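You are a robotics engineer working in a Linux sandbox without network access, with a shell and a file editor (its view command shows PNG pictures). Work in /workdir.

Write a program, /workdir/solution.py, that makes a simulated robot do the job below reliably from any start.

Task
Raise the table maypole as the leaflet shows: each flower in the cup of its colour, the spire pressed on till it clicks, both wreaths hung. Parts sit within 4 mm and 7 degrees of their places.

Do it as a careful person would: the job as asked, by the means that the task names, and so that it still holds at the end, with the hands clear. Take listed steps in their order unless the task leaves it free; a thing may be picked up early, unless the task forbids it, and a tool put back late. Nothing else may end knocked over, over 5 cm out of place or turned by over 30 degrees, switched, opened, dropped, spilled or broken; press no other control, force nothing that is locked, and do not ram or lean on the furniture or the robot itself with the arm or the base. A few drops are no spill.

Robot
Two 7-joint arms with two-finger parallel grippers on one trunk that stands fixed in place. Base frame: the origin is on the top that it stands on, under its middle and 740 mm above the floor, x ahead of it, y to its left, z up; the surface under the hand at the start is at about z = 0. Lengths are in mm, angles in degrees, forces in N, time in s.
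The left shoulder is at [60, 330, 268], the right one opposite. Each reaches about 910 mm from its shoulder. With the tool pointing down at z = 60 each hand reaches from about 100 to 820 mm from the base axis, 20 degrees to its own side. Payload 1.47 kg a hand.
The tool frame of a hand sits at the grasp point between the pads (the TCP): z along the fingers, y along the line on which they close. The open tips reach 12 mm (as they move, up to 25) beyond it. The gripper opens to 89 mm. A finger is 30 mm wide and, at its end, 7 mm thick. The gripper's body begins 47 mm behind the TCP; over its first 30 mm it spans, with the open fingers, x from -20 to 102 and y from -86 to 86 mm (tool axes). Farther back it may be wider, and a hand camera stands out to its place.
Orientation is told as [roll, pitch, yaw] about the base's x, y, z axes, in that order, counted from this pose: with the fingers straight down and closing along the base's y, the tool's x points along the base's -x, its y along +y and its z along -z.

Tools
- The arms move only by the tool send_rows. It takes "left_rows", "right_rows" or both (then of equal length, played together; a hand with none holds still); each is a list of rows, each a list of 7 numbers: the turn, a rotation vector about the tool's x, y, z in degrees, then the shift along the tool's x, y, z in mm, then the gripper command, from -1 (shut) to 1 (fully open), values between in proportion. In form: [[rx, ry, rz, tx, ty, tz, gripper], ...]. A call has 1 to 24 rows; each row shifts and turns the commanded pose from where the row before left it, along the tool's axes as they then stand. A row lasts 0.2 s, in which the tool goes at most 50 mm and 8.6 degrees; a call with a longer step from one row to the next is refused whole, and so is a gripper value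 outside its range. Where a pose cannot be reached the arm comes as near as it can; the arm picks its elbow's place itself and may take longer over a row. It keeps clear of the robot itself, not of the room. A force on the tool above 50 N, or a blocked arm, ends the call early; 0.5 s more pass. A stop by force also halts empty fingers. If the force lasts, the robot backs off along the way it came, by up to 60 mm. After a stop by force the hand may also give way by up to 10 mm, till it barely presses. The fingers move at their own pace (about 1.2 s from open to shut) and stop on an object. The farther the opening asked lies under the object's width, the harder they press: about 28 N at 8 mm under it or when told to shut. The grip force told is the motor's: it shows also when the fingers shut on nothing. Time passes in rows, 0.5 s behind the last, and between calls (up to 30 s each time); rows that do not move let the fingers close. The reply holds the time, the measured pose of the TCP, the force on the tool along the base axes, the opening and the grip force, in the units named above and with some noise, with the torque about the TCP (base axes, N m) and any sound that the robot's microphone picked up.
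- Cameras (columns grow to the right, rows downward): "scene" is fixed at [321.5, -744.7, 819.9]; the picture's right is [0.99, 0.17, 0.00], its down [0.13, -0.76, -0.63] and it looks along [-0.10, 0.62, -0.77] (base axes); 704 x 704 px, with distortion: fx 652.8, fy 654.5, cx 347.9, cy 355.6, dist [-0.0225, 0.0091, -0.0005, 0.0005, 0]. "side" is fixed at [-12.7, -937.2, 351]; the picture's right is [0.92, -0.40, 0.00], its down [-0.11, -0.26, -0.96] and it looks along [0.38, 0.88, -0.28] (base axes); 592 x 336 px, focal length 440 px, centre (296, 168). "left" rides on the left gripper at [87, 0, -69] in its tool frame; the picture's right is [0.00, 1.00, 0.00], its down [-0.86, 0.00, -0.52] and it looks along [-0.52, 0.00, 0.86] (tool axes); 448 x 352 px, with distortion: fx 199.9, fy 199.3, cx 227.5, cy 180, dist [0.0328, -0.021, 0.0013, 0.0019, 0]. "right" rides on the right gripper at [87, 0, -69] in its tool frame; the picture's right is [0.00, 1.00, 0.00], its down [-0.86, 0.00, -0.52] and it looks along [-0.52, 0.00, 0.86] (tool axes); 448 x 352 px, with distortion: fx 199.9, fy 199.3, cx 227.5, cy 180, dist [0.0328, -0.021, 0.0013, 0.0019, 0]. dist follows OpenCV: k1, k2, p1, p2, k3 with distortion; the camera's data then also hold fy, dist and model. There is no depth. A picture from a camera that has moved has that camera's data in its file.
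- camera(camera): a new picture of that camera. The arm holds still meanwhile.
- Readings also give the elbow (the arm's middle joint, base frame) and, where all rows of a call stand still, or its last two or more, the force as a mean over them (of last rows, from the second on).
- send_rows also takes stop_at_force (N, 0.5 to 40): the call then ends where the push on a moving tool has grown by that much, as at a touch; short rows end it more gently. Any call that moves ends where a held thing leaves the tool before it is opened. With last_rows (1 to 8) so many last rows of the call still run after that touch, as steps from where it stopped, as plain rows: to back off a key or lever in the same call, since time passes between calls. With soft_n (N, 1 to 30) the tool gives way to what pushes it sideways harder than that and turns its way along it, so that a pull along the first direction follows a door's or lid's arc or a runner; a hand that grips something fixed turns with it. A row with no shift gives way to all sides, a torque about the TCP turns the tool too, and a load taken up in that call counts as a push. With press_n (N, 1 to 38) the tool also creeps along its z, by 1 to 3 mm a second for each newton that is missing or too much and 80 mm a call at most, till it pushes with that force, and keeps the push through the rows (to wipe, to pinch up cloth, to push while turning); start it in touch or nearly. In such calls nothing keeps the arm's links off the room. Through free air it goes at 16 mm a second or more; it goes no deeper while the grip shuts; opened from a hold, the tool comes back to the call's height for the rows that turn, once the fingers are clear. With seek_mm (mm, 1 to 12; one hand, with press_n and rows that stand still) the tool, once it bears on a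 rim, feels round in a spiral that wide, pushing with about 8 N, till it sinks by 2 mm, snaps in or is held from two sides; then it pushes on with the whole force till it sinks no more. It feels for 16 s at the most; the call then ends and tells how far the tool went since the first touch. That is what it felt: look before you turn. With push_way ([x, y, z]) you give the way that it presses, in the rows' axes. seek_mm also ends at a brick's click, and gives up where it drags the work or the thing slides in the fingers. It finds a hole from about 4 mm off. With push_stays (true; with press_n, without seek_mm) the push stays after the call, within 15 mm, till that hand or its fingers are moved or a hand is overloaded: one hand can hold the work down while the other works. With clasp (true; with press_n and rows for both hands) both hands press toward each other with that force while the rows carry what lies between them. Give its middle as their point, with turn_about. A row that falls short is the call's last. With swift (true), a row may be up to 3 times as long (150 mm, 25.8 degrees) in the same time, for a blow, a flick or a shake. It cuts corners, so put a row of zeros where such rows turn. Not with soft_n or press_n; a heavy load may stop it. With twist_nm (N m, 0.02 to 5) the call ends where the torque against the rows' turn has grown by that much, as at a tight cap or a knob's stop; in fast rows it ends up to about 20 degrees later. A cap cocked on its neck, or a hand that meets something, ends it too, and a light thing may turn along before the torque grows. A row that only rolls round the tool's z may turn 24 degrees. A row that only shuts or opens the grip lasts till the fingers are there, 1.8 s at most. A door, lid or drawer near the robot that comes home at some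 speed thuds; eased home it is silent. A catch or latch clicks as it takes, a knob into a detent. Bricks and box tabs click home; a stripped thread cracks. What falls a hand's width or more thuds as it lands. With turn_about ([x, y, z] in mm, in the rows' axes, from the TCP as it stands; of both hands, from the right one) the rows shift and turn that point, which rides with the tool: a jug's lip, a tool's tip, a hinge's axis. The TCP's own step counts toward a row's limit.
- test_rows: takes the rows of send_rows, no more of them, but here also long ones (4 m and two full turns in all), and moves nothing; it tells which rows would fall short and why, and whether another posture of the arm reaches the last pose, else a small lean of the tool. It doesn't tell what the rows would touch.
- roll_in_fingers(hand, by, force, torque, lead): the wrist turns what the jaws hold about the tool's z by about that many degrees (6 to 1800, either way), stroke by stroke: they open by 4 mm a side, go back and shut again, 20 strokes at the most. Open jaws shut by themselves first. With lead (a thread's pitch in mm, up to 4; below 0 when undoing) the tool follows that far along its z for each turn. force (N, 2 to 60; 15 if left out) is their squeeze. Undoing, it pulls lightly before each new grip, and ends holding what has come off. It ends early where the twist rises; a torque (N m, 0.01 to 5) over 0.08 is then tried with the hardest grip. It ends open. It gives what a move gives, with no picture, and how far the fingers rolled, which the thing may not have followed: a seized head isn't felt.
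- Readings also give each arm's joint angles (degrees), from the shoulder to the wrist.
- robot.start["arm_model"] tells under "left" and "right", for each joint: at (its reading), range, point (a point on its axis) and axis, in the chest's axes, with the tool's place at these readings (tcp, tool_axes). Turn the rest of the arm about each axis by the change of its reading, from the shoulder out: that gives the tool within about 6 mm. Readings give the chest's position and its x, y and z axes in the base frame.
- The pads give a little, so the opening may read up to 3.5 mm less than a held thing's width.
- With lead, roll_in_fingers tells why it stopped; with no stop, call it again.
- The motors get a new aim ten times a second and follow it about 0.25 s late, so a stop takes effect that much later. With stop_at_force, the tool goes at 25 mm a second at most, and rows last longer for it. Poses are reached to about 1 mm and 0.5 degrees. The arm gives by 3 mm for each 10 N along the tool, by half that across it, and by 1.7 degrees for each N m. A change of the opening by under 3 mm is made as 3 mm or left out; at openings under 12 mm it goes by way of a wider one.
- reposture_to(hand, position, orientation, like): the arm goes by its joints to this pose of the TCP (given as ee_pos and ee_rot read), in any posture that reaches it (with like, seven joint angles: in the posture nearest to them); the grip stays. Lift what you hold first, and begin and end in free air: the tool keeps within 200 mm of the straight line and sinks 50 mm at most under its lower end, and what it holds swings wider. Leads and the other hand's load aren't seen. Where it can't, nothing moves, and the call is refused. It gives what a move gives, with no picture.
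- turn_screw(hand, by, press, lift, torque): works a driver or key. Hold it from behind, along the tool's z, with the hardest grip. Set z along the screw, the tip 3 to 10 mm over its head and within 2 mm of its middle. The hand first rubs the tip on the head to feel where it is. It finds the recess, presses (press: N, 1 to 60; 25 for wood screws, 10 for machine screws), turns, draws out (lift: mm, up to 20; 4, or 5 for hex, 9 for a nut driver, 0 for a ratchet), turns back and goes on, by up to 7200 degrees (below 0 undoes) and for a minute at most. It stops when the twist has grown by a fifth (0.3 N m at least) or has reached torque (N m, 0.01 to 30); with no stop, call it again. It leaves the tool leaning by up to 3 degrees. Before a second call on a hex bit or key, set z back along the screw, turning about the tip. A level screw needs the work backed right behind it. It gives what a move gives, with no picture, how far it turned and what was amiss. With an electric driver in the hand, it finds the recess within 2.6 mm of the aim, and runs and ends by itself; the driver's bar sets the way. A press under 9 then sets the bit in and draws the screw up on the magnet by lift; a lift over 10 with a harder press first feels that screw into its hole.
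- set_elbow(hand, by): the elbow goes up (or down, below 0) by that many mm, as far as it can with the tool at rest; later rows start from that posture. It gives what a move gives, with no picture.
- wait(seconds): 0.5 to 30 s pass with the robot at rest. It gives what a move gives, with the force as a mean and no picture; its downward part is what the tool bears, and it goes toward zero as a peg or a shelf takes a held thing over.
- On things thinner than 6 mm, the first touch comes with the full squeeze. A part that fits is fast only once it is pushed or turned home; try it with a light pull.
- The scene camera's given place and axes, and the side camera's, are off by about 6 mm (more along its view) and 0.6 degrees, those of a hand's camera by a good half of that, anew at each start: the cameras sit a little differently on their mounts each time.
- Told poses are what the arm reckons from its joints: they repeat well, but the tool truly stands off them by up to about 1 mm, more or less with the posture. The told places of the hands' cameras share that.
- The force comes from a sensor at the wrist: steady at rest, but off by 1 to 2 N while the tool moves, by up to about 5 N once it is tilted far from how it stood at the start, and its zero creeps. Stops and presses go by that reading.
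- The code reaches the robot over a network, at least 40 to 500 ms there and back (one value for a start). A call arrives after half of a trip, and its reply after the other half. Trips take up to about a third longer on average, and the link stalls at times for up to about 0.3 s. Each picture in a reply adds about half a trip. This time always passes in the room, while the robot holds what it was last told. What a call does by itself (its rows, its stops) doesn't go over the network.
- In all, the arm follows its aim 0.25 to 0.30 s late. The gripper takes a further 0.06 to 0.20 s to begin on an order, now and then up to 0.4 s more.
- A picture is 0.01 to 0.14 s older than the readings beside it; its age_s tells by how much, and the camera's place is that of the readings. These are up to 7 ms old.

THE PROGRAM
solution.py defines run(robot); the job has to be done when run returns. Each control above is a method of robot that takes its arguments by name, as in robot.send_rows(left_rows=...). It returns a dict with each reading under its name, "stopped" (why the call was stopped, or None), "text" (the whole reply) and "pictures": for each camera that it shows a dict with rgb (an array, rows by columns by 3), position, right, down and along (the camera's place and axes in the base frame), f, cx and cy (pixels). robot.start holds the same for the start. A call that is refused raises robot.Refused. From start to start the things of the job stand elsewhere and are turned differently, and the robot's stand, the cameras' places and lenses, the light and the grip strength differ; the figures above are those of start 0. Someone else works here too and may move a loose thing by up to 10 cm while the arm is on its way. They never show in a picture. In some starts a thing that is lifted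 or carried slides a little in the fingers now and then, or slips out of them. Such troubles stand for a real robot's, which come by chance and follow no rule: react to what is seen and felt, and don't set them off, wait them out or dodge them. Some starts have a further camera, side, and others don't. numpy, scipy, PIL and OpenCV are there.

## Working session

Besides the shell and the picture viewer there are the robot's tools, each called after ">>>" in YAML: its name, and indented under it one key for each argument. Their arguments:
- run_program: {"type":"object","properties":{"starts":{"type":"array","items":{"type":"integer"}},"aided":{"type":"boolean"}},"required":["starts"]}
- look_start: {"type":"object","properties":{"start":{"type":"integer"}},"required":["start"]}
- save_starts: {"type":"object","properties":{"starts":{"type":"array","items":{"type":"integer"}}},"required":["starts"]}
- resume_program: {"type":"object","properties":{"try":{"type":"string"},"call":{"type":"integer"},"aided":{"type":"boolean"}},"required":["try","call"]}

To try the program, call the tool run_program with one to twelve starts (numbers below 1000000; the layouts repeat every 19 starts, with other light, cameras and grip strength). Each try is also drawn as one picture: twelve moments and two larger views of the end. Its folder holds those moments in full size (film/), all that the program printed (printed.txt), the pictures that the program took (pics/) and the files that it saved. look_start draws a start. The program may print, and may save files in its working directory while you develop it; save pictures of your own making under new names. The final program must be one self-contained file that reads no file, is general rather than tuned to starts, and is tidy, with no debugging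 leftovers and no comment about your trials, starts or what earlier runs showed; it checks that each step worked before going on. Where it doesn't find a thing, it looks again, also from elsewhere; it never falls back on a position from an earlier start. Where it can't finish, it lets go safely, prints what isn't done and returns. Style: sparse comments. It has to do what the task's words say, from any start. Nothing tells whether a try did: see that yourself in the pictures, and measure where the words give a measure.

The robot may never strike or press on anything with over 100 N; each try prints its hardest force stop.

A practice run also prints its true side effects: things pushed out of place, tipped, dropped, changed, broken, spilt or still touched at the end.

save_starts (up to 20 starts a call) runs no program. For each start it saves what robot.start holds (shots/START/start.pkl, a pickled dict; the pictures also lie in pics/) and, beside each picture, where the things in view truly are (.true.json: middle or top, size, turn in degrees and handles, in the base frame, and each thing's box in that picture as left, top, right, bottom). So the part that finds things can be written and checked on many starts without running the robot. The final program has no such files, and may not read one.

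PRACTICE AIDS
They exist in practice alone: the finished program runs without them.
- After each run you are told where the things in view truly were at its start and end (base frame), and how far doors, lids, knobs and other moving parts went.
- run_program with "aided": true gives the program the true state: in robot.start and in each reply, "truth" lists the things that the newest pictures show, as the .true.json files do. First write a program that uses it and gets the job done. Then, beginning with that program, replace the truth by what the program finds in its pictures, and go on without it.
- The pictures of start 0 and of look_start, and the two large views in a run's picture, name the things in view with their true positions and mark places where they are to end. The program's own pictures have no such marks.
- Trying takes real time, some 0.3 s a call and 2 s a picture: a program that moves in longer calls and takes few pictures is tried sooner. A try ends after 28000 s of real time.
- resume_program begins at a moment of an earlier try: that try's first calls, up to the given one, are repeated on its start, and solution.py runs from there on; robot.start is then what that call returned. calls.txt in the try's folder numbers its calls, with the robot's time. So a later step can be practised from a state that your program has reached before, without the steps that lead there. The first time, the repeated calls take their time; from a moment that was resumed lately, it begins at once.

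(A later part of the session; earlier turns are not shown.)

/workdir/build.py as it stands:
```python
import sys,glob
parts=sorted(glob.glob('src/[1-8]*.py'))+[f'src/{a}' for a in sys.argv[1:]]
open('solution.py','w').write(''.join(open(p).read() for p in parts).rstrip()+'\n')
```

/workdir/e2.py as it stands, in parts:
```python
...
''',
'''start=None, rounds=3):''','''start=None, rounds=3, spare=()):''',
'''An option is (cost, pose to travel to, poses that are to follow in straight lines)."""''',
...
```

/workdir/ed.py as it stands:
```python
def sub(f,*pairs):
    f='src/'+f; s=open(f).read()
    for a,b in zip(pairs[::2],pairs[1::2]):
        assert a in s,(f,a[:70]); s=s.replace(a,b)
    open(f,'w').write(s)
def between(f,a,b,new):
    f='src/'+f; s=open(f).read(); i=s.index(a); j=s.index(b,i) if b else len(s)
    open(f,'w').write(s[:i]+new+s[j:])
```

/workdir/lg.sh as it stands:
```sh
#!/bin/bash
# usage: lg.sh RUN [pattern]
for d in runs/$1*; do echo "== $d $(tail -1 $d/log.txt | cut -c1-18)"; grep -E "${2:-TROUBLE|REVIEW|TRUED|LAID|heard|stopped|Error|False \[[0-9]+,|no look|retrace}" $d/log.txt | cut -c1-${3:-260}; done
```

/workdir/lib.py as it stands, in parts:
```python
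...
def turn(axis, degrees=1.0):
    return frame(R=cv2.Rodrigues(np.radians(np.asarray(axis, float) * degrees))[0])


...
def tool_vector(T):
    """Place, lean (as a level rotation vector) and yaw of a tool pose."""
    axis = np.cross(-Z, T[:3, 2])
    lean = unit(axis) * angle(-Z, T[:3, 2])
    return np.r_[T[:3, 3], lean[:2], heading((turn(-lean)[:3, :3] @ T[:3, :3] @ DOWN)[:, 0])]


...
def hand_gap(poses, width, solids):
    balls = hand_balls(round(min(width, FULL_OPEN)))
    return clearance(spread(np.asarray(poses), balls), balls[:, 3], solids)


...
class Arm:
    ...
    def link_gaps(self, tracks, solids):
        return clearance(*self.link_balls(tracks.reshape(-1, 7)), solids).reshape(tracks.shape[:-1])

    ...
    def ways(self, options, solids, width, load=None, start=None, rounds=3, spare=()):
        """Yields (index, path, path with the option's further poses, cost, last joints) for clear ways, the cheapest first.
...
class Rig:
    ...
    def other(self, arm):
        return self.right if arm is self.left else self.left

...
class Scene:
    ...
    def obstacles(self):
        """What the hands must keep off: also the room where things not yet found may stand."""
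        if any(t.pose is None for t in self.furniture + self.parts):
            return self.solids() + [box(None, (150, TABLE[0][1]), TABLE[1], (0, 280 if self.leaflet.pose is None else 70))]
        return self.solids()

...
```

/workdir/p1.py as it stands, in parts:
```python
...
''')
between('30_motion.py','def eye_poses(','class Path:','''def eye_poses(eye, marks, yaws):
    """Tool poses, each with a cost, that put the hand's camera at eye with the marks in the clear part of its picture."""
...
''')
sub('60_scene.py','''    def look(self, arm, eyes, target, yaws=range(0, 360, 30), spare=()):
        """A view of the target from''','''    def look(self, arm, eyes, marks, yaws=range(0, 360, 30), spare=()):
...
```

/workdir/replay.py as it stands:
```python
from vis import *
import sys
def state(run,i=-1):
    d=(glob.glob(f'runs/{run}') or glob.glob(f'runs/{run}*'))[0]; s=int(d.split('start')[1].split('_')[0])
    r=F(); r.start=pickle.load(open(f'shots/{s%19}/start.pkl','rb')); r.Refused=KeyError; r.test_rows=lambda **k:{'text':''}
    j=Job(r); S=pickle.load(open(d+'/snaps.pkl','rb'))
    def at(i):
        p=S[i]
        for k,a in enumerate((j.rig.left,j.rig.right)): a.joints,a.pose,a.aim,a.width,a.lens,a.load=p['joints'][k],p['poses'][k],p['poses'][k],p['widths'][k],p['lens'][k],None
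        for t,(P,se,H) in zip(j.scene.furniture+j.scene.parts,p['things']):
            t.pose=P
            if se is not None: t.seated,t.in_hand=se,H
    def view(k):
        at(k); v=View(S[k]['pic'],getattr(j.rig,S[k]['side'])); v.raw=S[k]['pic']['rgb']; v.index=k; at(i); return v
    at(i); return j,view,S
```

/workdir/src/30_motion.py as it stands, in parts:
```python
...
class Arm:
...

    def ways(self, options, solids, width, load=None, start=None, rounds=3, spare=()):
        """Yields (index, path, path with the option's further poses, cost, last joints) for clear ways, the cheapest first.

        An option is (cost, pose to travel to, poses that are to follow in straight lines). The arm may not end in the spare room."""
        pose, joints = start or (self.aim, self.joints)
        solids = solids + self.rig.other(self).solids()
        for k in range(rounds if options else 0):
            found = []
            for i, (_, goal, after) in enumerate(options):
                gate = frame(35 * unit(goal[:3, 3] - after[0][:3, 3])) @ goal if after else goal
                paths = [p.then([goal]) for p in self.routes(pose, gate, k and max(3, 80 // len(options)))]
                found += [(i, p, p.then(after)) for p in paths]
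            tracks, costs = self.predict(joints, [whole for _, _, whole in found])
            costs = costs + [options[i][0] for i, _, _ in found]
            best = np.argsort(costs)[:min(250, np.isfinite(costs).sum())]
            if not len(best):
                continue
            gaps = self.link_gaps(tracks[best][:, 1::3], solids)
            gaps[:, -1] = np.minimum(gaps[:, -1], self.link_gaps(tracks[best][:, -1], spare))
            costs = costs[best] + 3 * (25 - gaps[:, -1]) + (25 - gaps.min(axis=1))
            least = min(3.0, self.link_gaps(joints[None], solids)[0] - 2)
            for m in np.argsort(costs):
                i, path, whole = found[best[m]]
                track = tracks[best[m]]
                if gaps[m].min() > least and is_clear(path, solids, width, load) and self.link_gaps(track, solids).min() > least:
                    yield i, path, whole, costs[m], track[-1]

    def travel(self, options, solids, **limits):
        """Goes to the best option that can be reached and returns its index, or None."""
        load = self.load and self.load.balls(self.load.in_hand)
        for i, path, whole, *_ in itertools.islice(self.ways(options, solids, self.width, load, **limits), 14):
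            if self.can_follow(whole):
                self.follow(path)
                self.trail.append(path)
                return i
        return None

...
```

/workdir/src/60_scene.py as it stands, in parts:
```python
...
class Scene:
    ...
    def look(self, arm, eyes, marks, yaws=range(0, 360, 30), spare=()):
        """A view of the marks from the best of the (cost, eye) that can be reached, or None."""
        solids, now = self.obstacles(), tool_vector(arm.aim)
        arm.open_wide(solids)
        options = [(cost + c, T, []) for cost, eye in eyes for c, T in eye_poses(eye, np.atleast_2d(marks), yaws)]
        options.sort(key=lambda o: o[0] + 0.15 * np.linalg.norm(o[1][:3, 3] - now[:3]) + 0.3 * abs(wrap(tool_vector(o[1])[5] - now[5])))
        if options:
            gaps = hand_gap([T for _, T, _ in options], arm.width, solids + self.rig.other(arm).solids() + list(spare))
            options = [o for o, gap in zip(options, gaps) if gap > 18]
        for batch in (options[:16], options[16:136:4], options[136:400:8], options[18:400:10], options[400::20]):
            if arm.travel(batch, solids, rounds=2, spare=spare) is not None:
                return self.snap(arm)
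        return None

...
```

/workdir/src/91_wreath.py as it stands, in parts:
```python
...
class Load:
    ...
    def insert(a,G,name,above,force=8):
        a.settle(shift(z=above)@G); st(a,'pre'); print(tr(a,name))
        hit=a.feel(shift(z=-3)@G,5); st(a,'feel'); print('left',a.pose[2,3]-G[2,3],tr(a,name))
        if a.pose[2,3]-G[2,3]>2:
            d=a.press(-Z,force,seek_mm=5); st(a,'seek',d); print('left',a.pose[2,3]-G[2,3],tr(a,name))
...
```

```bash
cd /workdir; sed -n 222,243p runs/020_start14/log.txt | cut -c1-200; sed -n 260,285p runs/020_start14/log.txt | grep -v "refit" | cut -c1-200; python - <<'EOF'
from replay import *
np.set_printoptions(precision=0,suppress=True,linewidth=200)
j,view,S=state('020_start14',100)
for k in range(99,110):
    p=S[k]; print(k,p['side'],tool_vector(p['poses'][0]),p['joints'][0],'|',tool_vector(p['poses'][1]),p['joints'][1])
EOF
```

```text
 [ 349.9 -429.5   62. ]
 [ 339.9 -455.4   62. ]
 [ 349.9 -455.5   62. ]
 [ 355.2 -284.5   46. ]
 [ 355.2 -284.5   36. ]
 [ 355.2 -284.5   26. ]
 [ 354.9 -444.5   46. ]
 [ 354.9 -444.5   36. ]
 [ 354.9 -444.5   26. ]]
  866  190 #541    no look right 32 [[ 340.2 -273.4   62. ]
 [ 350.2 -273.5   62. ]
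 [ 340.2 -299.4   62. ]
 [ 350.2 -299.5   62. ]
 [ 340.1 -325.4   62. ]
 [ 350.1 -325.5   62. ]
 [ 340.1 -351.4   62. ]
 [ 350.1 -351.5   62. ]
 [ 340.  -377.4   62. ]
 [ 350.  -377.5   62. ]
 [ 340.  -403.4   62. ]
 [ 350.  -403.5   62. ]
 [ 339.9 -429.4   62. ]
  911  200 #566 REVIEW whi[-1  0  0]1 blu[0 0 0]1 yel[0 0 0]1 red[0 0 0]1 pur[0 0 1]1 ora[0 0 0]9 pin[0 0 0]1 mas[ 0  0 -1]3
  924  201 #569    reposture left
  935  203 #578 find crossbar True [112, 113, 114] 0.70 0.93 crossbar@[ 345. -365.   44.] err[ 0.2 -0.2 -1.1] tilt 0.5/0 yaw -90/-90.0
  935  204 #582 grip right (9, 17.5, np.float64(31.5), array([ 345.5, -365.2,   77.9,   -0.1,    0.5,   90. ]), array([ 0. , -2.7, 23.6]))
  952  204 #588    creep False [ 0.2 -0.  -0.4]
  955  204 #590 took True crossbar 17.9 [-49.9 -39.   44.6 158.8  31.8  55.7  58.3]
  966  207 #599   regain [-0.1 -0.4  0. ] 0.6416867142662543
  966  208 #599   miss True [-0.9 -0.7 37.1] [-0.5  0.4  0.3]
  978  208 #603    creep False [-0.1  0.  -0.2]
  982  208 #604   push True [320.8 -63.9 220.1  -0.8  -0.4  61.2] [ 0.7  0.3 -0.5] [-0.1 -0.2  0.5]
  982  209 #606   miss True [-0.1 -0.  -0.5] [0.5 0.1 0.2]
99 right [380. 500. 320.   0.  -0.  70.] [ -24.  -23.   -3.  124.   -1.   79. -137.] | [ 275. -368.  101.   35.    0.   90.] [-57. -22.  21. 162.  37.  69.  28.]
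100 left [472.   0. 154. -10.  42. 131.] [ 16.  44.  16.  72.  18.  97. -21.] | [330. -44. 159. -50.  24.  65.] [-78. -72.  99.  84.  29. 121. 126.]
101 left [ 264. -164.  206.   27.  -10.  114.] [ 59.  36.  24.  73. -27. 100.  18.] | [330. -44. 159. -50.  24.  65.] [-78. -72.  99.  84.  29. 121. 126.]
102 right [ 264. -164.  206.   27.  -10.  114.] [ 59.  36.  24.  73. -27. 100.  18.] | [330. -44. 159. -50.  24.  65.] [-78. -72.  99.  84.  29. 121. 126.]
103 left [ 264. -164.  206.   27.  -10.  114.] [ 59.  36.  24.  73. -27. 100.  18.] | [330. -45. 123. -50.  23.  65.] [-78. -75. 101.  86.  32. 118. 126.]
104 right [ 264. -164.  206.   27.  -10.  114.] [ 59.  36.  24.  73. -27. 100.  18.] | [330. -45. 123. -50.  23.  65.] [-78. -75. 101.  86.  32. 118. 126.]
105 right [ 264. -164.  206.   27.  -10.  114.] [ 59.  36.  24.  73. -27. 100.  18.] | [347. -10. 150. -50.  23.  65.] [-86. -74. 101.  71.  32. 125. 130.]
106 left [ 264. -164.  206.   27.  -10.  114.] [ 59.  36.  24.  73. -27. 100.  18.] | [347. -10. 150. -50.  23.  65.] [-86. -74. 101.  71.  32. 125. 130.]
107 left [ 326. -265.  168.   -7.    1.  152.] [ 48.  36.  23.  82. -11.  59.  43.] | [347. -10. 150. -50.  23.  65.] [-86. -74. 101.  71.  32. 125. 130.]
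108 left [ 316. -118.  232.   19.    1.  118.] [ 41.  26.  30.  83. -18.  92.  11.] | [347.  -9. 150. -50.  23.  65.] [-86. -74. 101.  71.  32. 125. 130.]
109 left [266. -89. 220.   6. -10.  59.] [-11.  15.  86. 115. -28.  70. -35.] | [347. -10. 150. -50.  23.  65.] [-86. -74. 101.  71.  32. 125. 130.]
```

```bash
cd /workdir; export OMP_NUM_THREADS=1; cat > t32.py <<'EOF'
from replay import *
np.set_printoptions(precision=0,suppress=True,linewidth=200)
j,view,S=state('020_start14',106); sc=j.scene
for arm in (j.rig.left,j.rig.right):
    solids=sc.obstacles(); o=j.rig.other(arm)
    print(arm.side,'link gap other',arm.link_gaps(arm.joints[None],o.solids()),'scene',arm.link_gaps(arm.joints[None],solids),'hand',hand_gap([arm.pose],arm.width,o.solids()),hand_gap([arm.pose],arm.width,solids), 'room',np.minimum(arm.joints-arm.limits[:,0],arm.limits[:,1]-arm.joints))
    spots = [(abs(yaw), arm.ready_pose @ turn(Z, yaw), []) for yaw in (0, -60, 60, -120, 120)]
    w=list(itertools.islice(arm.ways(spots,solids,arm.width,rounds=6),14)); print(len(w))
    for x in w[:3]: print(x[1].knots, x[4])
    print('without other', end=' '); sv=o.solids; o.solids=lambda:[]
    print(len(list(itertools.islice(arm.ways(spots,solids,arm.width,rounds=6),14)))); o.solids=sv
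EOF
python t32.py; sed -n 843,866p /dev/null; grep -n "" runs/020_start14/calls.txt | sed -n 528,552p | cut -d: -f2- | cut -c1-60 | paste -sd'|' | cut -c1-900
```

```text
left link gap other [25.] scene [25.] hand [25.] [25.] room [116.  82. 151.  31. 148.  78. 157.]
0
without other 14
right link gap other [14.] scene [25.] hand [25.] [25.] room [ 89.  42.  74.  29. 143.  53.  45.]
0
without other 14
528 840.9 s send_rows|529 842.1 s send_rows|530 843.3 s send_rows|531 844.5 s send_rows|532 849.2 s send_rows|533 850.0 s camera|534 850.4 s camera|535 852.9 s send_rows|536 855.3 s send_rows|537 857.3 s send_rows|538 858.5 s camera|539 858.9 s camera|540 863.0 s test_rows|541 865.6 s send_rows|542 872.6 s test_rows|543 875.0 s send_rows|544 875.3 s camera|545 877.2 s test_rows|546 877.5 s test_rows|547 877.8 s test_rows|548 878.1 s test_rows|549 878.5 s test_rows|550 878.8 s test_rows|551 881.9 s send_rows|552 884.3 s test_rows
```

```bash
cd /workdir; export OMP_NUM_THREADS=1; cat > /tmp/e.py <<'EOF'
import sys; sys.path.insert(0,'/workdir')
from ed import *
sub('30_motion.py',', rounds=3, spare=()):',', rounds=3):',' The arm may not end in the spare room."""','"""',
'''            gaps[:, -1] = np.minimum(gaps[:, -1], self.link_gaps(tracks[best][:, -1], spare))
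''','','''    def travel(self, options, solids, **limits):''','''    def travel(self, options, solids, rounds=3):''','self.width, load, **limits), 14)','self.width, load, rounds=rounds), 14)')
sub('60_scene.py','''        """A view of the marks from the best of the (cost, eye) that can be reached, or None."""
        solids, now = self.obstacles(), tool_vector(arm.aim)''','''        """A view of the marks from the best of the (cost, eye) that can be reached outside the spare room, or None."""
        solids, now = self.obstacles() + list(spare), tool_vector(arm.aim)''',' + self.rig.other(arm).solids() + list(spare))',' + self.rig.other(arm).solids())','rounds=2, spare=spare)','rounds=2)')
EOF
python /tmp/e.py; cat dd.sh; cat dry.py | cut -c1-220
```

```text
#!/bin/bash
export OMP_NUM_THREADS=1 OPENBLAS_NUM_THREADS=1; python -c "import vis"
timeout 575 python dry.py "$1" $3 > d1.txt 2>&1 &
sleep 2; timeout 570 python dry.py "$2" $3 > d2.txt 2>&1; wait; cat d1.txt d2.txt | cut -c1-400
"""Kinematic dry run of the planner on true layouts: python dry.py START [seed]"""
from vis import *
import lib,sys
from tools_truth import truth
np.set_printoptions(precision=0,suppress=True,linewidth=170)
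class Fake:
    Refused=KeyError
    def __init__(s,start): s.start=start; s.state=dict(start); s.calls=0; s.want=0
    def run(s,side,rows):
        a=getattr(s.rig,side); q=a.joints[None].copy(); T=a.aim.copy(); worst=0
        for r in rows:
            T=T@frame(r[3:6],turn(r[:3])[:3,:3])
            for _ in range(4+int(np.linalg.norm(r[3:6])/15+np.linalg.norm(r[:3])/3)): q,m=a.step_toward(q,T[None]); q=np.clip(q,a.limits[:,0]-[0,0,0,50,0,0,0],a.limits[:,1])
            worst=max(worst,m[0])
        return a,q,worst
    def test_rows(s,**k):
        (n,rows),=k.items(); return {'text':'would fall short' if s.run(n[:-5],rows)[2]>5 else ''}
    def out(s,a,q):
        p,R,_,_=a.forward(q); k=a.side+'_'
        s.state.update({k+'ee_pos':p[0],k+'ee_rot':Rotation.from_matrix(R[0]@DOWN).as_euler('xyz',degrees=True),k+'joint angles':q[0],'stopped':None}); return dict(s.state)
    def send_rows(s,**k):
        s.calls+=1; n=[x for x in k if x.endswith('_rows')][0]; a,q,_=s.run(n[:-5],k[n]); w=(k[n][-1][6]+1)/2*FULL_OPEN
        s.state[a.side+'_gripper_width']=w if w>1 else s.want; r=s.out(a,q)
        if 'press_n' in k: r['heard']='snap'
        return r
    def reposture_to(s,hand,like,**k): return s.out(getattr(s.rig,hand),np.array([like]))
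def layout(s,seed,sc):
    T={}
    for (n,c),t in truth(s).items(): T[n]=t
    dice=np.random.default_rng(seed)
    fl=lambda n:shift(*T[n]['centre'][:2])@turn(Z,T[n]['yaw'])
    sc.foot.pose=fl('maypole foot'); kit=fl('pole board')@shift(0,-45) if 'pole board' in T else fl('flower board')@shift(600,-45); sc.pole_board.pose=kit
    sc.flower_board.pose=kit@shift(-600,45); sc.leaflet.pose=kit@shift(-300,301)
    for p,(_,M) in zip([sc.mast,sc.bar]+sc.wreaths,sc.pole_board.load): p.pose=kit@M
    def lie(p,c,tilt,mid):
        best=None
        for _ in range(30):
            P=turn(Z,dice.uniform(0,360))@turn(Y,tilt)@turn(Z,dice.uniform(0,360)); P[:3,3]=np.array(c)-put(P,(0,0,mid))
            b=p.balls(P); g=clearance(b[None,:,:3]+(0,0,3),0,sc.solids(p))[0]
            if best is None or g>best[0]: best=(g,P)
            if g>0.5: break
        p.pose=best[1]; return best[0]
    for p in sc.flowers:
        t=T.get(p.colour+' wooden flower') or dict(centre=(150,150+20*COLOURS.index(p.colour),23),yaw=0,tilt=0)
        p.pose=frame(np.array(t['centre'])-(0,0,23))@turn(Z,t['yaw'])
        if t['tilt']>30: lie(p,t['centre'],76,23)
    lie(sc.spire,T['maypole spire']['centre'] if 'maypole spire' in T else (400,420,19),87,41)
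    if seed:
        for p in [sc.flowers[i] for i in dice.choice(7,2,replace=False)]:
            c0=p.pose[:3,3].copy()
            for _ in range(50):
                c=c0+np.r_[dice.uniform(-70,70,2),0]; on=np.all(np.abs(put(inv(sc.flower_board.pose),c)[:2])<(145,160))
                if lie(p,(c[0],c[1],18 if on else 9),76,23)>0.5: break
class V:
    def __init__(s,arm): s.arm=arm; s.pose=arm.pose@EYE
def main(s,seed):
    r=Fake(pickle.load(open(f'shots/{s}/start.pkl','rb'))); j=Job(r); r.rig=j.rig; sc=j.scene; layout(s,seed,sc); notes=[]
    for a in (j.rig.left,j.rig.right): j.rig.read(r.out(a,a.ready_joints[None]))
    j.explored=True; j.recover=lambda:[j.lay_aside(a) for a in (j.rig.left,j.rig.right) if a.load]
    sc.snap=lambda arm:V(arm); sc.find=lambda *a,**k:True; sc.regain=lambda *a:None; sc.align=lambda *a:None
    def fake_fit(gs,*a,**k):
        for g in gs: g.match,g.total=0.9,200
    lib.fit=fake_fit
    def wrap_(o,n,after):
        f=getattr(o,n)
        def g(*a,**k): x=f(*a,**k); after(x,*a); return x
        setattr(o,n,g)
    def planned(x,arm,p,on,*a):
        if x: r.want=x[1].width
        else: notes.append(f'{arm.side[0]}:nogrip({p.name}{"" if on==j.seat_options else " aside" if on else " true"})')
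    wrap_(j,'plan_grip',planned)
    wrap_(j,'watch',lambda x,arm: len(x)<2 and notes.append(f'watch({arm.load.name})={len(x)}'))
    wrap_(sc,'inspect',lambda x,arm,p: x or notes.append(f'{arm.side[0]}:noinspect({p.name})'))
    def laid(x,arm): notes.append('ASIDE%s%s'%(np.round(arm.pose[:3,3]),[(round(heading(p.pose[:3,2])),round(angle(p.pose[:3,2],Z))) for p in sc.parts if p.home is not None and not p.seated]))
    _lg=j.let_go
    def let_go(arm):
        p=arm.load; _lg(arm)
        low=p.balls(p.pose)[:,2].min()
        floor=9*np.all(np.abs(put(inv(sc.flower_board.pose),p.middle())[:2])<(145,160))
        if low<floor: p.pose=shift(z=floor-low)@p.pose
    j.let_go=let_go
    wrap_(j,'lay_aside',laid)
    wrap_(sc,'park',lambda x,*arms: [a.is_ready() or notes.append(a.side[0]+':nopark') for a in arms])
    t=time.time()
    for k in range(3):
        try: j.work(); break
        except Trouble as e: notes.append('TROUBLE '+str(e))
    else: notes.append('FAILED')
    if 'FAILED' not in notes:
        done=[]; wrap_(j,'straighten',lambda *a:done.append(1)); j.true_up(sc.bar); done or notes.append('NO TRUE-UP')
        wrap_(j,'press_spire',lambda *a:done.append(2)); _f=Arm.feel; Arm.feel=lambda s,g,force=5,size=3:_f(s,g,force,size) or force==3
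        j.press_from_above(); Arm.feel=_f; 2 in done or notes.append('NO TOP PRESS')
        sc.park(j.rig.left,j.rig.right)
    print(s,seed,'%.0fs'%(time.time()-t),r.calls,' '.join(f'{n}x{notes.count(n)}' if notes.count(n)>1 else n for n in dict.fromkeys(notes)),flush=True)
    return j
if __name__=='__main__':
    for s in eval(sys.argv[1]): main(s,int(sys.argv[2]) if len(sys.argv)>2 else 0)
```

```bash
cd /workdir; ./dd.sh "[14,16,17,0,2]" "[12,18,7,9,5]" 0; python build.py 95_log.py
```

```text
14 0 47s 294 
16 0 37s 295 
17 0 44s 293 
0 0 53s 326 l:nogrip(red flower)x2 r:nogrip(red flower)x2 ASIDE[397. 222.  85.][(-131, 76)]
2 0 36s 298 
12 0 41s 297 
18 0 36s 294 
7 0 44s 299 
9 0 40s 293 
5 0 38s 302 
```

>>> run_program:
  starts: [35,36,21,31,37,26]
  aided: true

```text
start 35: the program ran to its end; ended at 1332 s after 1018 calls; force stops 0; side effects: none; picture: runs/022_start35/film.png
truly, at the start (base frame, mm): maypole foot middle [271.0, -32.0, 22.0], turned -167.0 degrees; white wooden flower middle [358.0, 394.0, 32.0], turned -50.0 degrees; blue wooden flower middle [283.0, 191.0, 32.0], turned -45.0 degrees; yellow wooden flower middle [367.0, 190.0, 32.0], turned -158.0 degrees; red wooden flower middle [257.0, 409.0, 32.0], turned 149.0 degrees; purple wooden flower middle [356.0, 291.0, 32.0], turned 118.0 degrees; orange wooden flower middle [412.0, 304.0, 32.0], turned -144.0 degrees; pink wooden flower middle [38.0, 235.0, 23.0], turned -23.0 degrees; maypole mast middle [226.0, -318.0, 25.0], turned -180.0 degrees; crossbar middle [295.0, -315.0, 45.0], turned -90.0 degrees; wooden wreath middle [385.0, -260.0, 37.0], turned -90.0 degrees; wooden wreath middle [385.0, -370.0, 37.0], turned -90.0 degrees; maypole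 spire middle [472.0, 249.0, 19.0], turned 31.0 degrees; maypole leaflet middle [596.0, -15.0, 133.0], turned -90.0 degrees; flower board middle [340.0, 285.0, 12.0], turned -90.0 degrees; pole board middle [340.0, -315.0, 27.0], turned -90.0 degrees
truly, at the end (base frame, mm): maypole foot middle [271.0, -32.0, 22.0], turned -167.0 degrees; white wooden flower middle [258.0, 24.0, 44.0], turned -107.0 degrees; blue wooden flower middle [219.0, -7.0, 44.0], turned -47.0 degrees; yellow wooden flower middle [218.0, -57.0, 44.0], turned -106.0 degrees; red wooden flower middle [258.0, -89.0, 44.0], turned 134.0 degrees; purple wooden flower middle [307.0, -78.0, 44.0], turned 73.0 degrees; orange wooden flower middle [328.0, -32.0, 44.0], turned -168.0 degrees; pink wooden flower middle [307.0, 13.0, 44.0], turned 73.0 degrees; maypole mast middle [270.0, -33.0, 124.0], turned -167.0 degrees; crossbar middle [270.0, -33.0, 187.0], turned -167.0 degrees; wooden wreath middle [348.0, -15.0, 147.0], turned 12.0 degrees; wooden wreath middle [193.0, -51.0, 147.0], turned 13.0 degrees; maypole spire middle [270.0, -33.0, 253.0], turned 50.0 degrees; pole board middle [340.0, -315.0, 27.0], turned -90.0 degrees; flower board middle [340.0, 285.0, 12.0], turned -90.0 degrees
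truly, parts that move: left sixth garden window turns from 0 (shut) to 70 (open) degrees: 0 at the start, 0 to 0 on the way, 0 at the end; right fifth garden window turns from 0 (shut) to 70 (open) degrees: 0 at the start, 0 to 0 on the way, 0 at the end; cake box left back ear turns from 90 (shut) to 0 (open) degrees: 0 at the start, 0 to 0 on the way, 0 at the end; cake box left side turns from 90 (shut) to 0 (open) degrees: 0 at the start, 0 to 0 on the way, 0 at the end
no way to take the pink flower
no way to take the pink flower
The maypole stands.

start 36: the program ran to its end; ended at 1293 s after 894 calls; force stops 0; side effects: none; picture: runs/022_start36/film.png
truly, at the start (base frame, mm): maypole foot middle [262.0, -61.0, 22.0], turned -117.0 degrees; white wooden flower middle [248.0, 375.0, 32.0], turned 19.0 degrees; blue wooden flower middle [210.0, 227.0, 32.0], turned -41.0 degrees; yellow wooden flower middle [297.0, 227.0, 32.0], turned 34.0 degrees; red wooden flower middle [170.0, 353.0, 32.0], turned 77.0 degrees; purple wooden flower middle [308.0, 159.0, 32.0], turned 150.0 degrees; orange wooden flower middle [313.0, 312.0, 32.0], turned 50.0 degrees; pink wooden flower middle [115.0, 188.0, 23.0], turned 89.0 degrees; maypole mast middle [188.0, -361.0, 25.0], turned -180.0 degrees; crossbar middle [257.0, -358.0, 45.0], turned -90.0 degrees; wooden wreath middle [347.0, -303.0, 37.0], turned -90.0 degrees; wooden wreath middle [347.0, -413.0, 37.0], turned -90.0 degrees; maypole spire middle [448.0, 182.0, 18.0], turned -102.0 degrees; flower board middle [300.0, 242.0, 12.0], turned -90.0 degrees; maypole leaflet middle [558.0, -57.0, 133.0], turned -90.0 degrees; right fifth garden window middle [780.0, 318.0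, 229.0], turned to 0.0 degrees (shut 0.0, open 70.0)
truly, at the end (base frame, mm): maypole foot middle [262.0, -61.0, 22.0], turned -117.0 degrees; white wooden flower middle [211.0, -34.0, 44.0], turned 3.0 degrees; blue wooden flower middle [210.0, -84.0, 44.0], turned -118.0 degrees; yellow wooden flower middle [248.0, -117.0, 44.0], turned 2.0 degrees; red wooden flower middle [297.0, -107.0, 44.0], turned 63.0 degrees; purple wooden flower middle [320.0, -63.0, 44.0], turned 122.0 degrees; orange wooden flower middle [300.0, -17.0, 44.0], turned 3.0 degrees; pink wooden flower middle [251.0, -3.0, 44.0], turned 123.0 degrees; maypole mast middle [263.0, -61.0, 124.0], turned -117.0 degrees; crossbar middle [263.0, -61.0, 187.0], turned -117.0 degrees; wooden wreath middle [299.0, 10.0, 147.0], turned -117.0 degrees; wooden wreath middle [226.0, -133.0, 147.0], turned -117.0 degrees; maypole spire middle [263.0, -61.0, 253.0], turned 18.0 degrees; pole board middle [302.0, -358.0, 27.0], turned -90.0 degrees; flower board middle [300.0, 242.0, 12.0], turned -90.0 degrees; right fifth garden window middle [780.0, 318.0, 229.0], turned to 0.0 degrees (shut 0.0, open 70.0)
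truly, parts that move: right fifth garden window turns from 0 (shut) to 70 (open) degrees: 0 at the start, 0 to 0 on the way, 0 at the end; left sixth garden window turns from 0 (shut) to 70 (open) degrees: 0 at the start, 0 to 0 on the way, 0 at the end; cake box lid turns from 90 (shut) to 0 (open) degrees: 0 at the start, 0 to 0 on the way, 0 at the end
The maypole stands.

start 21: the program ran to its end; ended at 909 s after 670 calls; force stops 0; side effects: none; picture: runs/022_start21/film.png
truly, at the start (base frame, mm): maypole foot middle [290.0, -124.0, 22.0], turned -68.0 degrees; white wooden flower middle [434.0, 206.0, 32.0], turned -132.0 degrees; blue wooden flower middle [363.0, 112.0, 32.0], turned -105.0 degrees; yellow wooden flower middle [336.0, 172.0, 32.0], turned 30.0 degrees; red wooden flower middle [130.0, 128.0, 23.0], turned 53.0 degrees; purple wooden flower middle [362.0, 65.0, 32.0], turned 158.0 degrees; orange wooden flower middle [387.0, 237.0, 32.0], turned -178.0 degrees; pink wooden flower middle [226.0, 60.0, 32.0], turned 64.0 degrees; maypole mast middle [231.0, -427.0, 25.0], turned 179.0 degrees; crossbar middle [300.0, -425.0, 45.0], turned -91.0 degrees; wooden wreath middle [391.0, -372.0, 37.0], turned -91.0 degrees; wooden wreath middle [389.0, -482.0, 37.0], turned -91.0 degrees; maypole spire middle [349.0, 324.0, 15.0], turned 138.0 degrees; flower board middle [355.0, 174.0, 12.0], turned -91.0 degrees; maypole leaflet middle [606.0, -131.0, 133.0], turned -91.0 degrees; pole board middle [345.0, -426.0, 27.0], turned -91.0 degrees
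truly, at the end (base frame, mm): maypole foot middle [290.0, -124.0, 22.0], turned -68.0 degrees; white wooden flower middle [237.0, -147.0, 44.0], turned 172.0 degrees; blue wooden flower middle [274.0, -180.0, 44.0], turned 173.0 degrees; yellow wooden flower middle [324.0, -172.0, 44.0], turned -7.0 degrees; red wooden flower middle [347.0, -128.0, 44.0], turned -7.0 degrees; purple wooden flower middle [329.0, -81.0, 44.0], turned 172.0 degrees; orange wooden flower middle [280.0, -67.0, 44.0], turned 113.0 degrees; pink wooden flower middle [239.0, -97.0, 44.0], turned 52.0 degrees; maypole mast middle [291.0, -125.0, 124.0], turned 112.0 degrees; crossbar middle [290.0, -125.0, 187.0], turned -67.0 degrees; wooden wreath middle [258.0, -50.0, 147.0], turned -68.0 degrees; wooden wreath middle [322.0, -199.0, 147.0], turned -67.0 degrees; maypole spire middle [290.0, -125.0, 253.0], turned 58.0 degrees; pole board middle [345.0, -426.0, 27.0], turned -91.0 degrees
truly, parts that move: left sixth garden window turns from 0 (shut) to 70 (open) degrees: 0 at the start, 0 to 0 on the way, 0 at the end; right fifth garden window turns from 0 (shut) to 70 (open) degrees: 0 at the start, 0 to 0 on the way, 0 at the end; cake box left back ear turns from 90 (shut) to 0 (open) degrees: 0 at the start, 0 to 0 on the way, 0 at the end
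The maypole stands.

start 31: the program ran to its end; ended at 906 s after 681 calls; force stops 0; side effects: none; picture: runs/022_start31/film.png
truly, at the start (base frame, mm): maypole foot middle [399.0, -52.0, 22.0], turned 145.0 degrees; white wooden flower middle [373.0, 247.0, 32.0], turned 2.0 degrees; blue wooden flower middle [280.0, 205.0, 32.0], turned -90.0 degrees; yellow wooden flower middle [326.0, 148.0, 32.0], turned -90.0 degrees; red wooden flower middle [221.0, 97.0, 23.0], turned 122.0 degrees; purple wooden flower middle [400.0, 157.0, 32.0], turned 121.0 degrees; orange wooden flower middle [518.0, 184.0, 32.0], turned -21.0 degrees; pink wooden flower middle [233.0, 306.0, 32.0], turned 70.0 degrees; maypole mast middle [276.0, -368.0, 25.0], turned -180.0 degrees; crossbar middle [345.0, -365.0, 45.0], turned -90.0 degrees; wooden wreath middle [435.0, -310.0, 37.0], turned -90.0 degrees; wooden wreath middle [435.0, -420.0, 37.0], turned -90.0 degrees; maypole spire middle [436.0, 345.0, 19.0], turned -178.0 degrees; flower board middle [390.0, 235.0, 12.0], turned -90.0 degrees; maypole leaflet middle [646.0, -65.0, 133.0], turned -90.0 degrees; pole board middle [390.0, -365.0, 27.0], turned -90.0 degrees
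truly, at the end (base frame, mm): maypole foot middle [399.0, -52.0, 22.0], turned 145.0 degrees; white wooden flower middle [432.0, -4.0, 44.0], turned -35.0 degrees; blue wooden flower middle [382.0, 4.0, 44.0], turned -155.0 degrees; yellow wooden flower middle [345.0, -30.0, 44.0], turned -154.0 degrees; red wooden flower middle [348.0, -81.0, 44.0], turned 85.0 degrees; purple wooden flower middle [390.0, -109.0, 44.0], turned 84.0 degrees; orange wooden flower middle [438.0, -94.0, 44.0], turned -94.0 degrees; pink wooden flower middle [456.0, -48.0, 44.0], turned -35.0 degrees; maypole mast middle [398.0, -51.0, 124.0], turned 145.0 degrees; crossbar middle [399.0, -51.0, 187.0], turned 145.0 degrees; wooden wreath middle [463.0, -97.0, 147.0], turned -36.0 degrees; wooden wreath middle [334.0, -7.0, 147.0], turned -35.0 degrees; maypole spire middle [398.0, -51.0, 253.0], turned -85.0 degrees; pole board middle [390.0, -365.0, 27.0], turned -90.0 degrees; flower board middle [390.0, 235.0, 12.0], turned -90.0 degrees
truly, parts that move: cake box back wall turns from 90 (shut) to 0 (open) degrees: -0 at the start, -0 to -0 on the way, -0 at the end; right fifth garden window turns from 0 (shut) to 70 (open) degrees: 0 at the start, 0 to 0 on the way, 0 at the end; left sixth garden window turns from 0 (shut) to 70 (open) degrees: 0 at the start, 0 to 0 on the way, 0 at the end
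The maypole stands.

start 37: the program ran to its end; ended at 1039 s after 745 calls; force stops 0; side effects: none; picture: runs/022_start37/film.png
truly, at the start (base frame, mm): maypole foot middle [374.0, -174.0, 22.0], turned -41.0 degrees; white wooden flower middle [387.0, 152.0, 32.0], turned 34.0 degrees; blue wooden flower middle [305.0, 79.0, 32.0], turned -171.0 degrees; yellow wooden flower middle [383.0, 60.0, 32.0], turned 46.0 degrees; red wooden flower middle [130.0, 34.0, 23.0], turned -108.0 degrees; purple wooden flower middle [304.0, 15.0, 32.0], turned -168.0 degrees; orange wooden flower middle [475.0, 75.0, 32.0], turned 120.0 degrees; pink wooden flower middle [233.0, 170.0, 32.0], turned 38.0 degrees; maypole mast middle [290.0, -473.0, 25.0], turned -179.0 degrees; crossbar middle [359.0, -469.0, 45.0], turned -89.0 degrees; wooden wreath middle [448.0, -412.0, 37.0], turned -89.0 degrees; wooden wreath middle [450.0, -522.0, 37.0], turned -89.0 degrees; maypole spire middle [510.0, 161.0, 19.0], turned 61.0 degrees; flower board middle [392.0, 132.0, 12.0], turned -89.0 degrees; maypole leaflet middle [654.0, -163.0, 133.0], turned -89.0 degrees; pole board middle [404.0, -468.0, 27.0], turned -89.0 degrees
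truly, at the end (base frame, mm): maypole foot middle [374.0, -174.0, 22.0], turned -41.0 degrees; white wooden flower middle [336.0, -217.0, 44.0], turned 18.0 degrees; blue wooden flower middle [385.0, -231.0, 44.0], turned -41.0 degrees; yellow wooden flower middle [425.0, -201.0, 44.0], turned 79.0 degrees; red wooden flower middle [428.0, -151.0, 44.0], turned 18.0 degrees; purple wooden flower middle [389.0, -118.0, 44.0], turned -162.0 degrees; orange wooden flower middle [340.0, -127.0, 44.0], turned 79.0 degrees; pink wooden flower middle [316.0, -170.0, 44.0], turned -41.0 degrees; maypole mast middle [375.0, -174.0, 124.0], turned -41.0 degrees; crossbar middle [375.0, -174.0, 187.0], turned -41.0 degrees; wooden wreath middle [314.0, -122.0, 147.0], turned -41.0 degrees; wooden wreath middle [435.0, -228.0, 147.0], turned -43.0 degrees; maypole spire middle [375.0, -174.0, 253.0], turned 69.0 degrees; pole board middle [402.0, -468.0, 27.0], turned -89.0 degrees
truly, parts that move: left sixth garden window turns from 0 (shut) to 70 (open) degrees: 0 at the start, 0 to 0 on the way, 0 at the end; cake box left back ear turns from 90 (shut) to 0 (open) degrees: 0 at the start, 0 to 0 on the way, 0 at the end; right fifth garden window turns from 0 (shut) to 70 (open) degrees: 0 at the start, 0 to 0 on the way, 0 at the end
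The maypole stands.

start 26: the program ran to its end; ended at 1167 s after 750 calls; force stops 0; side effects: none; picture: runs/022_start26/film.png
truly, at the start (base frame, mm): maypole foot middle [365.0, -74.0, 22.0], turned 57.0 degrees; white wooden flower middle [479.0, 168.0, 32.0], turned -128.0 degrees; blue wooden flower middle [322.0, 187.0, 32.0], turned 116.0 degrees; yellow wooden flower middle [382.0, 201.0, 32.0], turned -133.0 degrees; red wooden flower middle [216.0, 228.0, 23.0], turned -143.0 degrees; purple wooden flower middle [406.0, 140.0, 32.0], turned 165.0 degrees; orange wooden flower middle [440.0, 275.0, 32.0], turned 95.0 degrees; pink wooden flower middle [203.0, 317.0, 23.0], turned -98.0 degrees; maypole mast middle [277.0, -385.0, 25.0], turned 180.0 degrees; crossbar middle [346.0, -382.0, 45.0], turned -90.0 degrees; wooden wreath middle [436.0, -327.0, 37.0], turned -90.0 degrees; wooden wreath middle [436.0, -437.0, 37.0], turned -90.0 degrees; maypole spire middle [488.0, 232.0, 19.0], turned 74.0 degrees; flower board middle [391.0, 218.0, 12.0], turned -90.0 degrees; maypole leaflet middle [648.0, -83.0, 133.0], turned -90.0 degrees; pole board middle [391.0, -382.0, 27.0], turned -90.0 degrees
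truly, at the end (base frame, mm): maypole foot middle [365.0, -74.0, 22.0], turned 57.0 degrees; white wooden flower middle [413.0, -106.0, 44.0], turned 177.0 degrees; blue wooden flower middle [420.0, -55.0, 44.0], turned 177.0 degrees; yellow wooden flower middle [385.0, -20.0, 44.0], turned -64.0 degrees; red wooden flower middle [334.0, -24.0, 44.0], turned 117.0 degrees; purple wooden flower middle [308.0, -66.0, 44.0], turned 116.0 degrees; orange wooden flower middle [322.0, -114.0, 44.0], turned 116.0 degrees; pink wooden flower middle [370.0, -131.0, 44.0], turned -63.0 degrees; maypole mast middle [364.0, -73.0, 124.0], turned -123.0 degrees; crossbar middle [365.0, -73.0, 187.0], turned 57.0 degrees; wooden wreath middle [322.0, -140.0, 147.0], turned -123.0 degrees; wooden wreath middle [408.0, -7.0, 147.0], turned 57.0 degrees; maypole spire middle [364.0, -73.0, 253.0], turned 42.0 degrees; pole board middle [391.0, -382.0, 27.0], turned -90.0 degrees; flower board middle [391.0, 218.0, 12.0], turned -90.0 degrees
truly, parts that move: right fifth garden window turns from 0 (shut) to 70 (open) degrees: 0 at the start, 0 to 0 on the way, 0 at the end; left sixth garden window turns from 0 (shut) to 70 (open) degrees: 0 at the start, 0 to 0 on the way, 0 at the end
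The maypole stands.
```

```bash
cd /workdir; ./lg.sh 022 "TROUBLE|TRUED|LAID|heard|stopped|Error|barred|retrace|grip .* None" 170; for d in runs/022*; do grep REVIEW $d/log.txt | tail -1 | cut -c1-230; done
```

```text
== runs/022_start21   898  139 #667 RE
  678   99 #512    heard snap
  878  133 #653 TRUED crossbar
== runs/022_start26  1167  151 #750   
  901  112 #586    heard snap
 1137  144 #734 TRUED crossbar
== runs/022_start31   906  135 #681   
  664   97 #510    heard snap
  878  129 #665 TRUED crossbar
== runs/022_start35  1323  216 #1016 R
  537   76 #431 grip left None
  554   78 #438 grip left None
  570   83 #455 grip right None
  587   86 #461 grip right None
  602   93 #475 grip left None
  615   96 #481 grip left None
  636  103 #518 grip right None
  649  107 #523 grip right None
  649  107 #523 TROUBLE in work no way to take the pink flower
  675  114 #551 grip left None
  688  116 #557 grip left None
  702  121 #574 grip right None
  718  123 #580 grip right None
  732  131 #594 grip left None
  746  134 #600 grip left None
  763  140 #623 grip right None
  778  142 #628 grip right None
  778  142 #628 TROUBLE in work no way to take the pink flower
 1098  177 #859    heard snap
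 1309  209 #1003 TRUED crossbar
== runs/022_start36  1292  156 #894   
 1047  115 #735    heard snap
 1267  149 #878 TRUED crossbar
== runs/022_start37  1038  151 #745   
  789  114 #587    heard snap
 1007  145 #729 TRUED crossbar
  898  139 #667 REVIEW whi[0 0 0]1 blu[0 0 0]1 yel[0 0 0]1 red[0 0 0]1 pur[0 0 1]1 ora[0 0 0]1 pin[0 0 0]1 mas[0 1 0]0 cro[ 0  0 -2]0 spi[ 0  0 -1]0 wre[-1 -1  0]1 wre[ 1  1 -1]1
 1154  151 #747 REVIEW whi[0 0 1]0 blu[0 0 1]2 yel[0 0 1]0 red[0 0 1]1 pur[0 0 1]1 ora[0 0 1]1 pin[0 0 1]1 mas[0 0 0]3 cro[ 1  0 -1]1 spi[ 0  0 -1]0 wre[1 0 1]1 wre[0 0 0]0
  893  135 #678 REVIEW whi[0 1 0]1 blu[0 0 1]1 yel[0 0 0]1 red[0 0 0]1 pur[0 0 1]1 ora[0 0 0]1 pin[0 0 0]1 mas[0 0 0]2 cro[ 0 -1 -2]1 spi[ 0 -1 -1]0 wre[1 0 0]2 wre[-2  0  0]1
 1323  216 #1016 REVIEW whi[0 0 0]1 blu[0 0 1]1 yel[0 0 1]1 red[0 0 0]2 pur[0 0 1]1 ora[0 0 0]1 pin[0 0 0]1 mas[0 0 0]3 cro[ 1  0 -1]0 spi[ 0  0 -1]0 wre[1 0 1]1 wre[0 1 0]1
 1282  155 #891 REVIEW whi[0 0 0]1 blu[0 0 0]1 yel[0 0 0]1 red[0 0 0]1 pur[0 0 0]1 ora[0 0 0]1 pin[0 0 0]1 mas[1 1 0]2 cro[ 0  0 -2]0 spi[ 1  1 -2]0 wre[1 0 0]1 wre[ 0  1 -1]1
 1024  151 #742 REVIEW whi[0 0 0]1 blu[0 0 1]1 yel[0 0 0]1 red[0 0 1]1 pur[0 0 1]1 ora[0 0 0]1 pin[0 0 0]1 mas[ 0 -1  0]4 cro[ 0  0 -2]0 spi[ 0  1 -1]0 wre[ 0 -1  0]1 wre[ 1 -1  0]1
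```

```bash
cd /workdir; grep -nE "pink|grip |creep|took|miss" runs/022_start35/log.txt | grep -v refit | sed -n '/ 5[0-9][0-9] /,$p' | awk '$2>=520 && $2<=960' | grep -v "None\|took False" | cut -c1-200 | head -30; sed -n '/TRUED/,$p' runs/022_start37/log.txt | grep -E "mast|cross|spire|wreath" | cut -c1-170
```

```text
127:  537   72 #424 find pink flower True [71, 72, 73] 0.59 0.93 pink flower@[ 38. 235.  24.] err[ 0.3 -0.   0.5] tilt 0.5/0 yaw 157/-23.0
132:  570   80 #451 find pink flower True [74, 75, 76] 0.63 0.93 pink flower@[ 38. 236.  23.] err[0.3 0.6 0.5] tilt 0.2/0 yaw 157/-23.0
137:  602   88 #470 find pink flower True [77, 78, 79] 0.62 0.94 pink flower@[ 39. 235.  23.] err[ 0.7 -0.   0. ] tilt 0.6/0 yaw 158/-23.0
142:  636   99 #514 find pink flower True [80, 81, 82] 0.64 0.94 pink flower@[ 38. 236.  24.] err[0.1 0.6 1.4] tilt 0.4/0 yaw 157/-23.0
147:  649  107 #523 TROUBLE in work no way to take the pink flower
156:  675  111 #544 find pink flower True [87, 88, 89] 0.59 0.91 pink flower@[ 39. 235.  24.] err[0.5 0.4 0.5] tilt 0.4/0 yaw 158/-23.0
161:  702  118 #569 find pink flower True [90, 91, 92] 0.63 0.94 pink flower@[ 38. 235.  24.] err[0.4 0.4 0.9] tilt 0.1/0 yaw 158/-23.0
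166:  732  125 #589 find pink flower True [93, 94, 95] 0.61 0.93 pink flower@[ 39. 235.  23.] err[ 0.6  0.  -0.3] tilt 0.5/0 yaw 157/-23.0
171:  763  136 #619 find pink flower True [96, 97, 98] 0.63 0.94 pink flower@[ 38. 236.  24.] err[-0.   0.9  0.7] tilt 0.3/0 yaw -23/-23.0
176:  778  142 #628 TROUBLE in work no way to take the pink flower
185:  806  146 #649 find pink flower True [103, 104, 105] 0.58 0.91 pink flower@[ 38. 235.  23.] err[0.4 0.2 0.3] tilt 0.1/0 yaw 37/-23.0
186:  806  149 #654 grip left (366, 25.5, np.float64(39.5), array([ 52.4, 216.7,  47.4,  41.5,  31.5, -52.8]), array([ 0.1,  0. , 29.3]))
187:  827  149 #662    creep False [ 0.3 -0.3 -0. ]
188:  830  149 #664 took True pink flower 25.2 [ 145.3  -69.4  -87.8  156.8  -32.2   95.1 -117.8]
191:  836  149 #667   miss True [-0.2  0.5 26.6] [0.1 0.1 0. ]
192:  844  149 #674    creep False [-0.5  0.   0.7]
196:  847  149 #676   miss True [0.2 0.5 0.5] [ 0.1  0.1 -0. ]
199:  852  149 #680 DONE pink flower [ 0.1 -0.2  0.2] [-0.6  0.  -0.2]
202:  869  152 #695 grip right (67, 16.0, np.float64(30.0), array([ 226.1, -343. ,   45.4,   35.1,    0. ,  -90. ]), array([15.5, -0. , 36.2]))
203:  885  152 #704    creep False [0.5 0.3 0.2]
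204:  888  152 #706 took True mast 15.9 [  -7.9  -43.9  -39.2  174.2    3.1   63.6 -125.3]
208:  905  154 #716   miss True [ 7.6  2.  36.8] [ 0.5 -3.8 -2.2]
209:  912  154 #720    creep False [ 0.2  0.2 -0. ]
213:  916  154 #723   miss True [ 0.1  0.2 -0.5] [ 0.1 -0.   0.2]
218:  941  158 #747 grip right (30, 17.5, np.float64(31.5), array([ 296.1, -306.6,   75.6,  -29.9,    0.4,  -89.9]), array([ 3.5,  2.7, 22.6]))
219:  956  158 #754    creep False [-0.2 -0.1  0.5]
220:  959  158 #756 took True crossbar 18.0 [ 27.6 -28.6   0.9 161.9 -28.1  65.1 -45.6]
 1007  145 #729 TRUED crossbar
 1024  151 #742   refit [147, 148, 149, 150] 0.51/298 mast@[ 375. -175.  124.] err[-0.1 -0.5 -0.4] tilt 0.4/0 yaw 143/-41.0 [0.7 0.7]
 1024  151 #742   refit [147, 148, 149, 150] 0.83/941 crossbar@[ 375. -175.  186.] err[ 0.1 -0.6 -1.2] tilt 0.1/0 yaw -41/-41.0 [3.5 2.4]
 1024  151 #742   refit [147, 148, 149, 150] 0.65/325 spire@[ 375. -174.  253.] err[ 0.3  0.5 -0.3] tilt 0.3/0 yaw 143/69.0 [2.5 0.8]
 1024  151 #742   refit [147, 148, 149, 150] 0.70/242 wreath@[ 314. -123.  147.] err[ 0.3 -0.7  0. ] tilt 89.3/90 yaw -42/-41.0 [5.6 2.7]
 1024  151 #742   refit [147, 148, 149, 150] 0.71/229 wreath@[ 436. -228.  147.] err[ 0.7 -0.  -0.2] tilt 90.6/90 yaw 138/-43.0 [6.  1.5]
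```

```bash
cd /workdir; grep -E "slipped|left the" runs/019*/log.txt runs/020*/log.txt runs/022*/log.txt | cut -c1-210; echo; grep -E "regain" runs/019*/log.txt runs/020*/log.txt runs/022*/log.txt | awk '{v=$NF; if (v>3) print}' | cut -c1-120 | head -20; echo; grep -E "not under|did not stay|would not" runs/019*/log.txt runs/020*/log.txt runs/022*/log.txt | cut -c1-120
```

```text
runs/019_start6/log.txt:  227   48 #167    stopped send_rows stopped in row 7 (left hand): the held thing left the tool; the commanded pose is now the measured one
runs/019_start6/log.txt:  227   48 #167 TROUBLE in work the yellow flower slipped from the fingers
runs/019_start6/log.txt:  788  111 #614    stopped send_rows stopped in row 5 (left hand): the held thing left the tool; the commanded pose is now the measured one
runs/019_start6/log.txt:  788  111 #614 TROUBLE in press the spire slipped from the fingers
runs/019_start8/log.txt:  496   78 #380    stopped send_rows stopped in row 6 (left hand): the held thing left the tool; the commanded pose is now the measured one
runs/019_start8/log.txt:  496   78 #380 TROUBLE in grasp the pink flower slipped from the fingers
runs/020_start16/log.txt:  823  161 #420    stopped send_rows stopped in row 5 (left hand): the held thing left the tool; the commanded pose is now the measured one
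runs/020_start16/log.txt:  823  161 #420 TROUBLE in grasp the red flower slipped from the fingers
runs/020_start6/log.txt:  478  135 #314    stopped send_rows stopped in row 6 (left hand): the held thing left the tool; the commanded pose is now the measured one
runs/020_start6/log.txt:  478  135 #314 TROUBLE in grasp the pink flower slipped from the fingers

runs/019_start1/log.txt:  705   84 #487   regain [ 1.8 -0.8  8. ] 7.790887835672198
runs/019_start2/log.txt:  820  106 #609   regain [-0.  -0.5 -0. ] 4.308198402903478
runs/019_start2/log.txt: 1009  133 #747   regain [-0.1  0.2  0.8] 7.707059408902852
runs/019_start2/log.txt: 1030  138 #764   regain [ 0.5 -0.7 -1. ] 9.618006109767183
runs/019_start2/log.txt: 1096  153 #816   regain [ 0.3 -0.5 -0.4] 13.803647769695901
runs/019_start2/log.txt: 1181  163 #876   regain [-0.7 -0.3  0.2] 3.5525092037587025
runs/019_start2/log.txt: 1202  167 #893   regain [-1.2  0.9 -0.9] 11.068349614112693
runs/019_start2/log.txt: 1312  184 #976   regain [-0.5  0.1 -0. ] 10.92830421392923
runs/019_start5/log.txt:  690   86 #483   regain [-2.3  0.   7.8] 5.250365644356803
runs/019_start5/log.txt:  926  107 #668   regain [ 1.3  0.7 -0.2] 6.150134177936993
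runs/019_start8/log.txt:  378   65 #277   regain [ 3.3  0.9 12.6] 6.374676616877474
runs/019_start8/log.txt: 1245  175 #881   regain [ 1.4 -0.2  0.7] 3.648828281326158
runs/019_start9/log.txt:  829  101 #559   regain [0.4 0.3 1.9] 5.749820708400232
runs/019_start9/log.txt:  910  109 #611   regain [1.  0.  1.2] 5.789182007769994
runs/020_start1/log.txt:  989  182 #592   regain [0.2 0.4 1.4] 4.3371328264712465
runs/020_start10/log.txt: 1004  180 #663   regain [ 1.4  0.2 -0.6] 14.32986187235559
runs/020_start13/log.txt: 1022  185 #658   regain [0.7 0.7 0.8] 3.180104991831716
runs/020_start17/log.txt: 1291  194 #704   regain [-0.1 -0.6 -0.5] 7.337536027061251
runs/020_start3/log.txt:  910  177 #558   regain [ 0.8 -0.4 -0.1] 13.405183018627907
runs/020_start3/log.txt:  993  188 #608   regain [ 2.4 -0.5  0.2] 3.892176642738551

runs/019_start10/log.txt:  198   58 #160 TROUBLE in work the white flower would not go in
runs/019_start2/log.txt:  927  124 #683 TROUBLE in work the wreath would not go in
runs/019_start2/log.txt: 1115  155 #827 TROUBLE in work the wreath would not go in
runs/019_start2/log.txt: 1251  175 #931 TROUBLE in confirm the wreath did not stay
runs/019_start2/log.txt: 1348  191 #1003 TROUBLE in confirm the wreath did not stay
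runs/019_start3/log.txt:  395   75 #310 TROUBLE in work the purple flower would not go in
runs/019_start6/log.txt:  919  128 #719 TROUBLE in confirm the wreath did not stay
runs/020_start14/log.txt:   95  107 #86 TROUBLE in grasp the white flower is not under the hand
runs/020_start16/log.txt:  342  120 #196 TROUBLE in grasp the red flower is not under the hand
```

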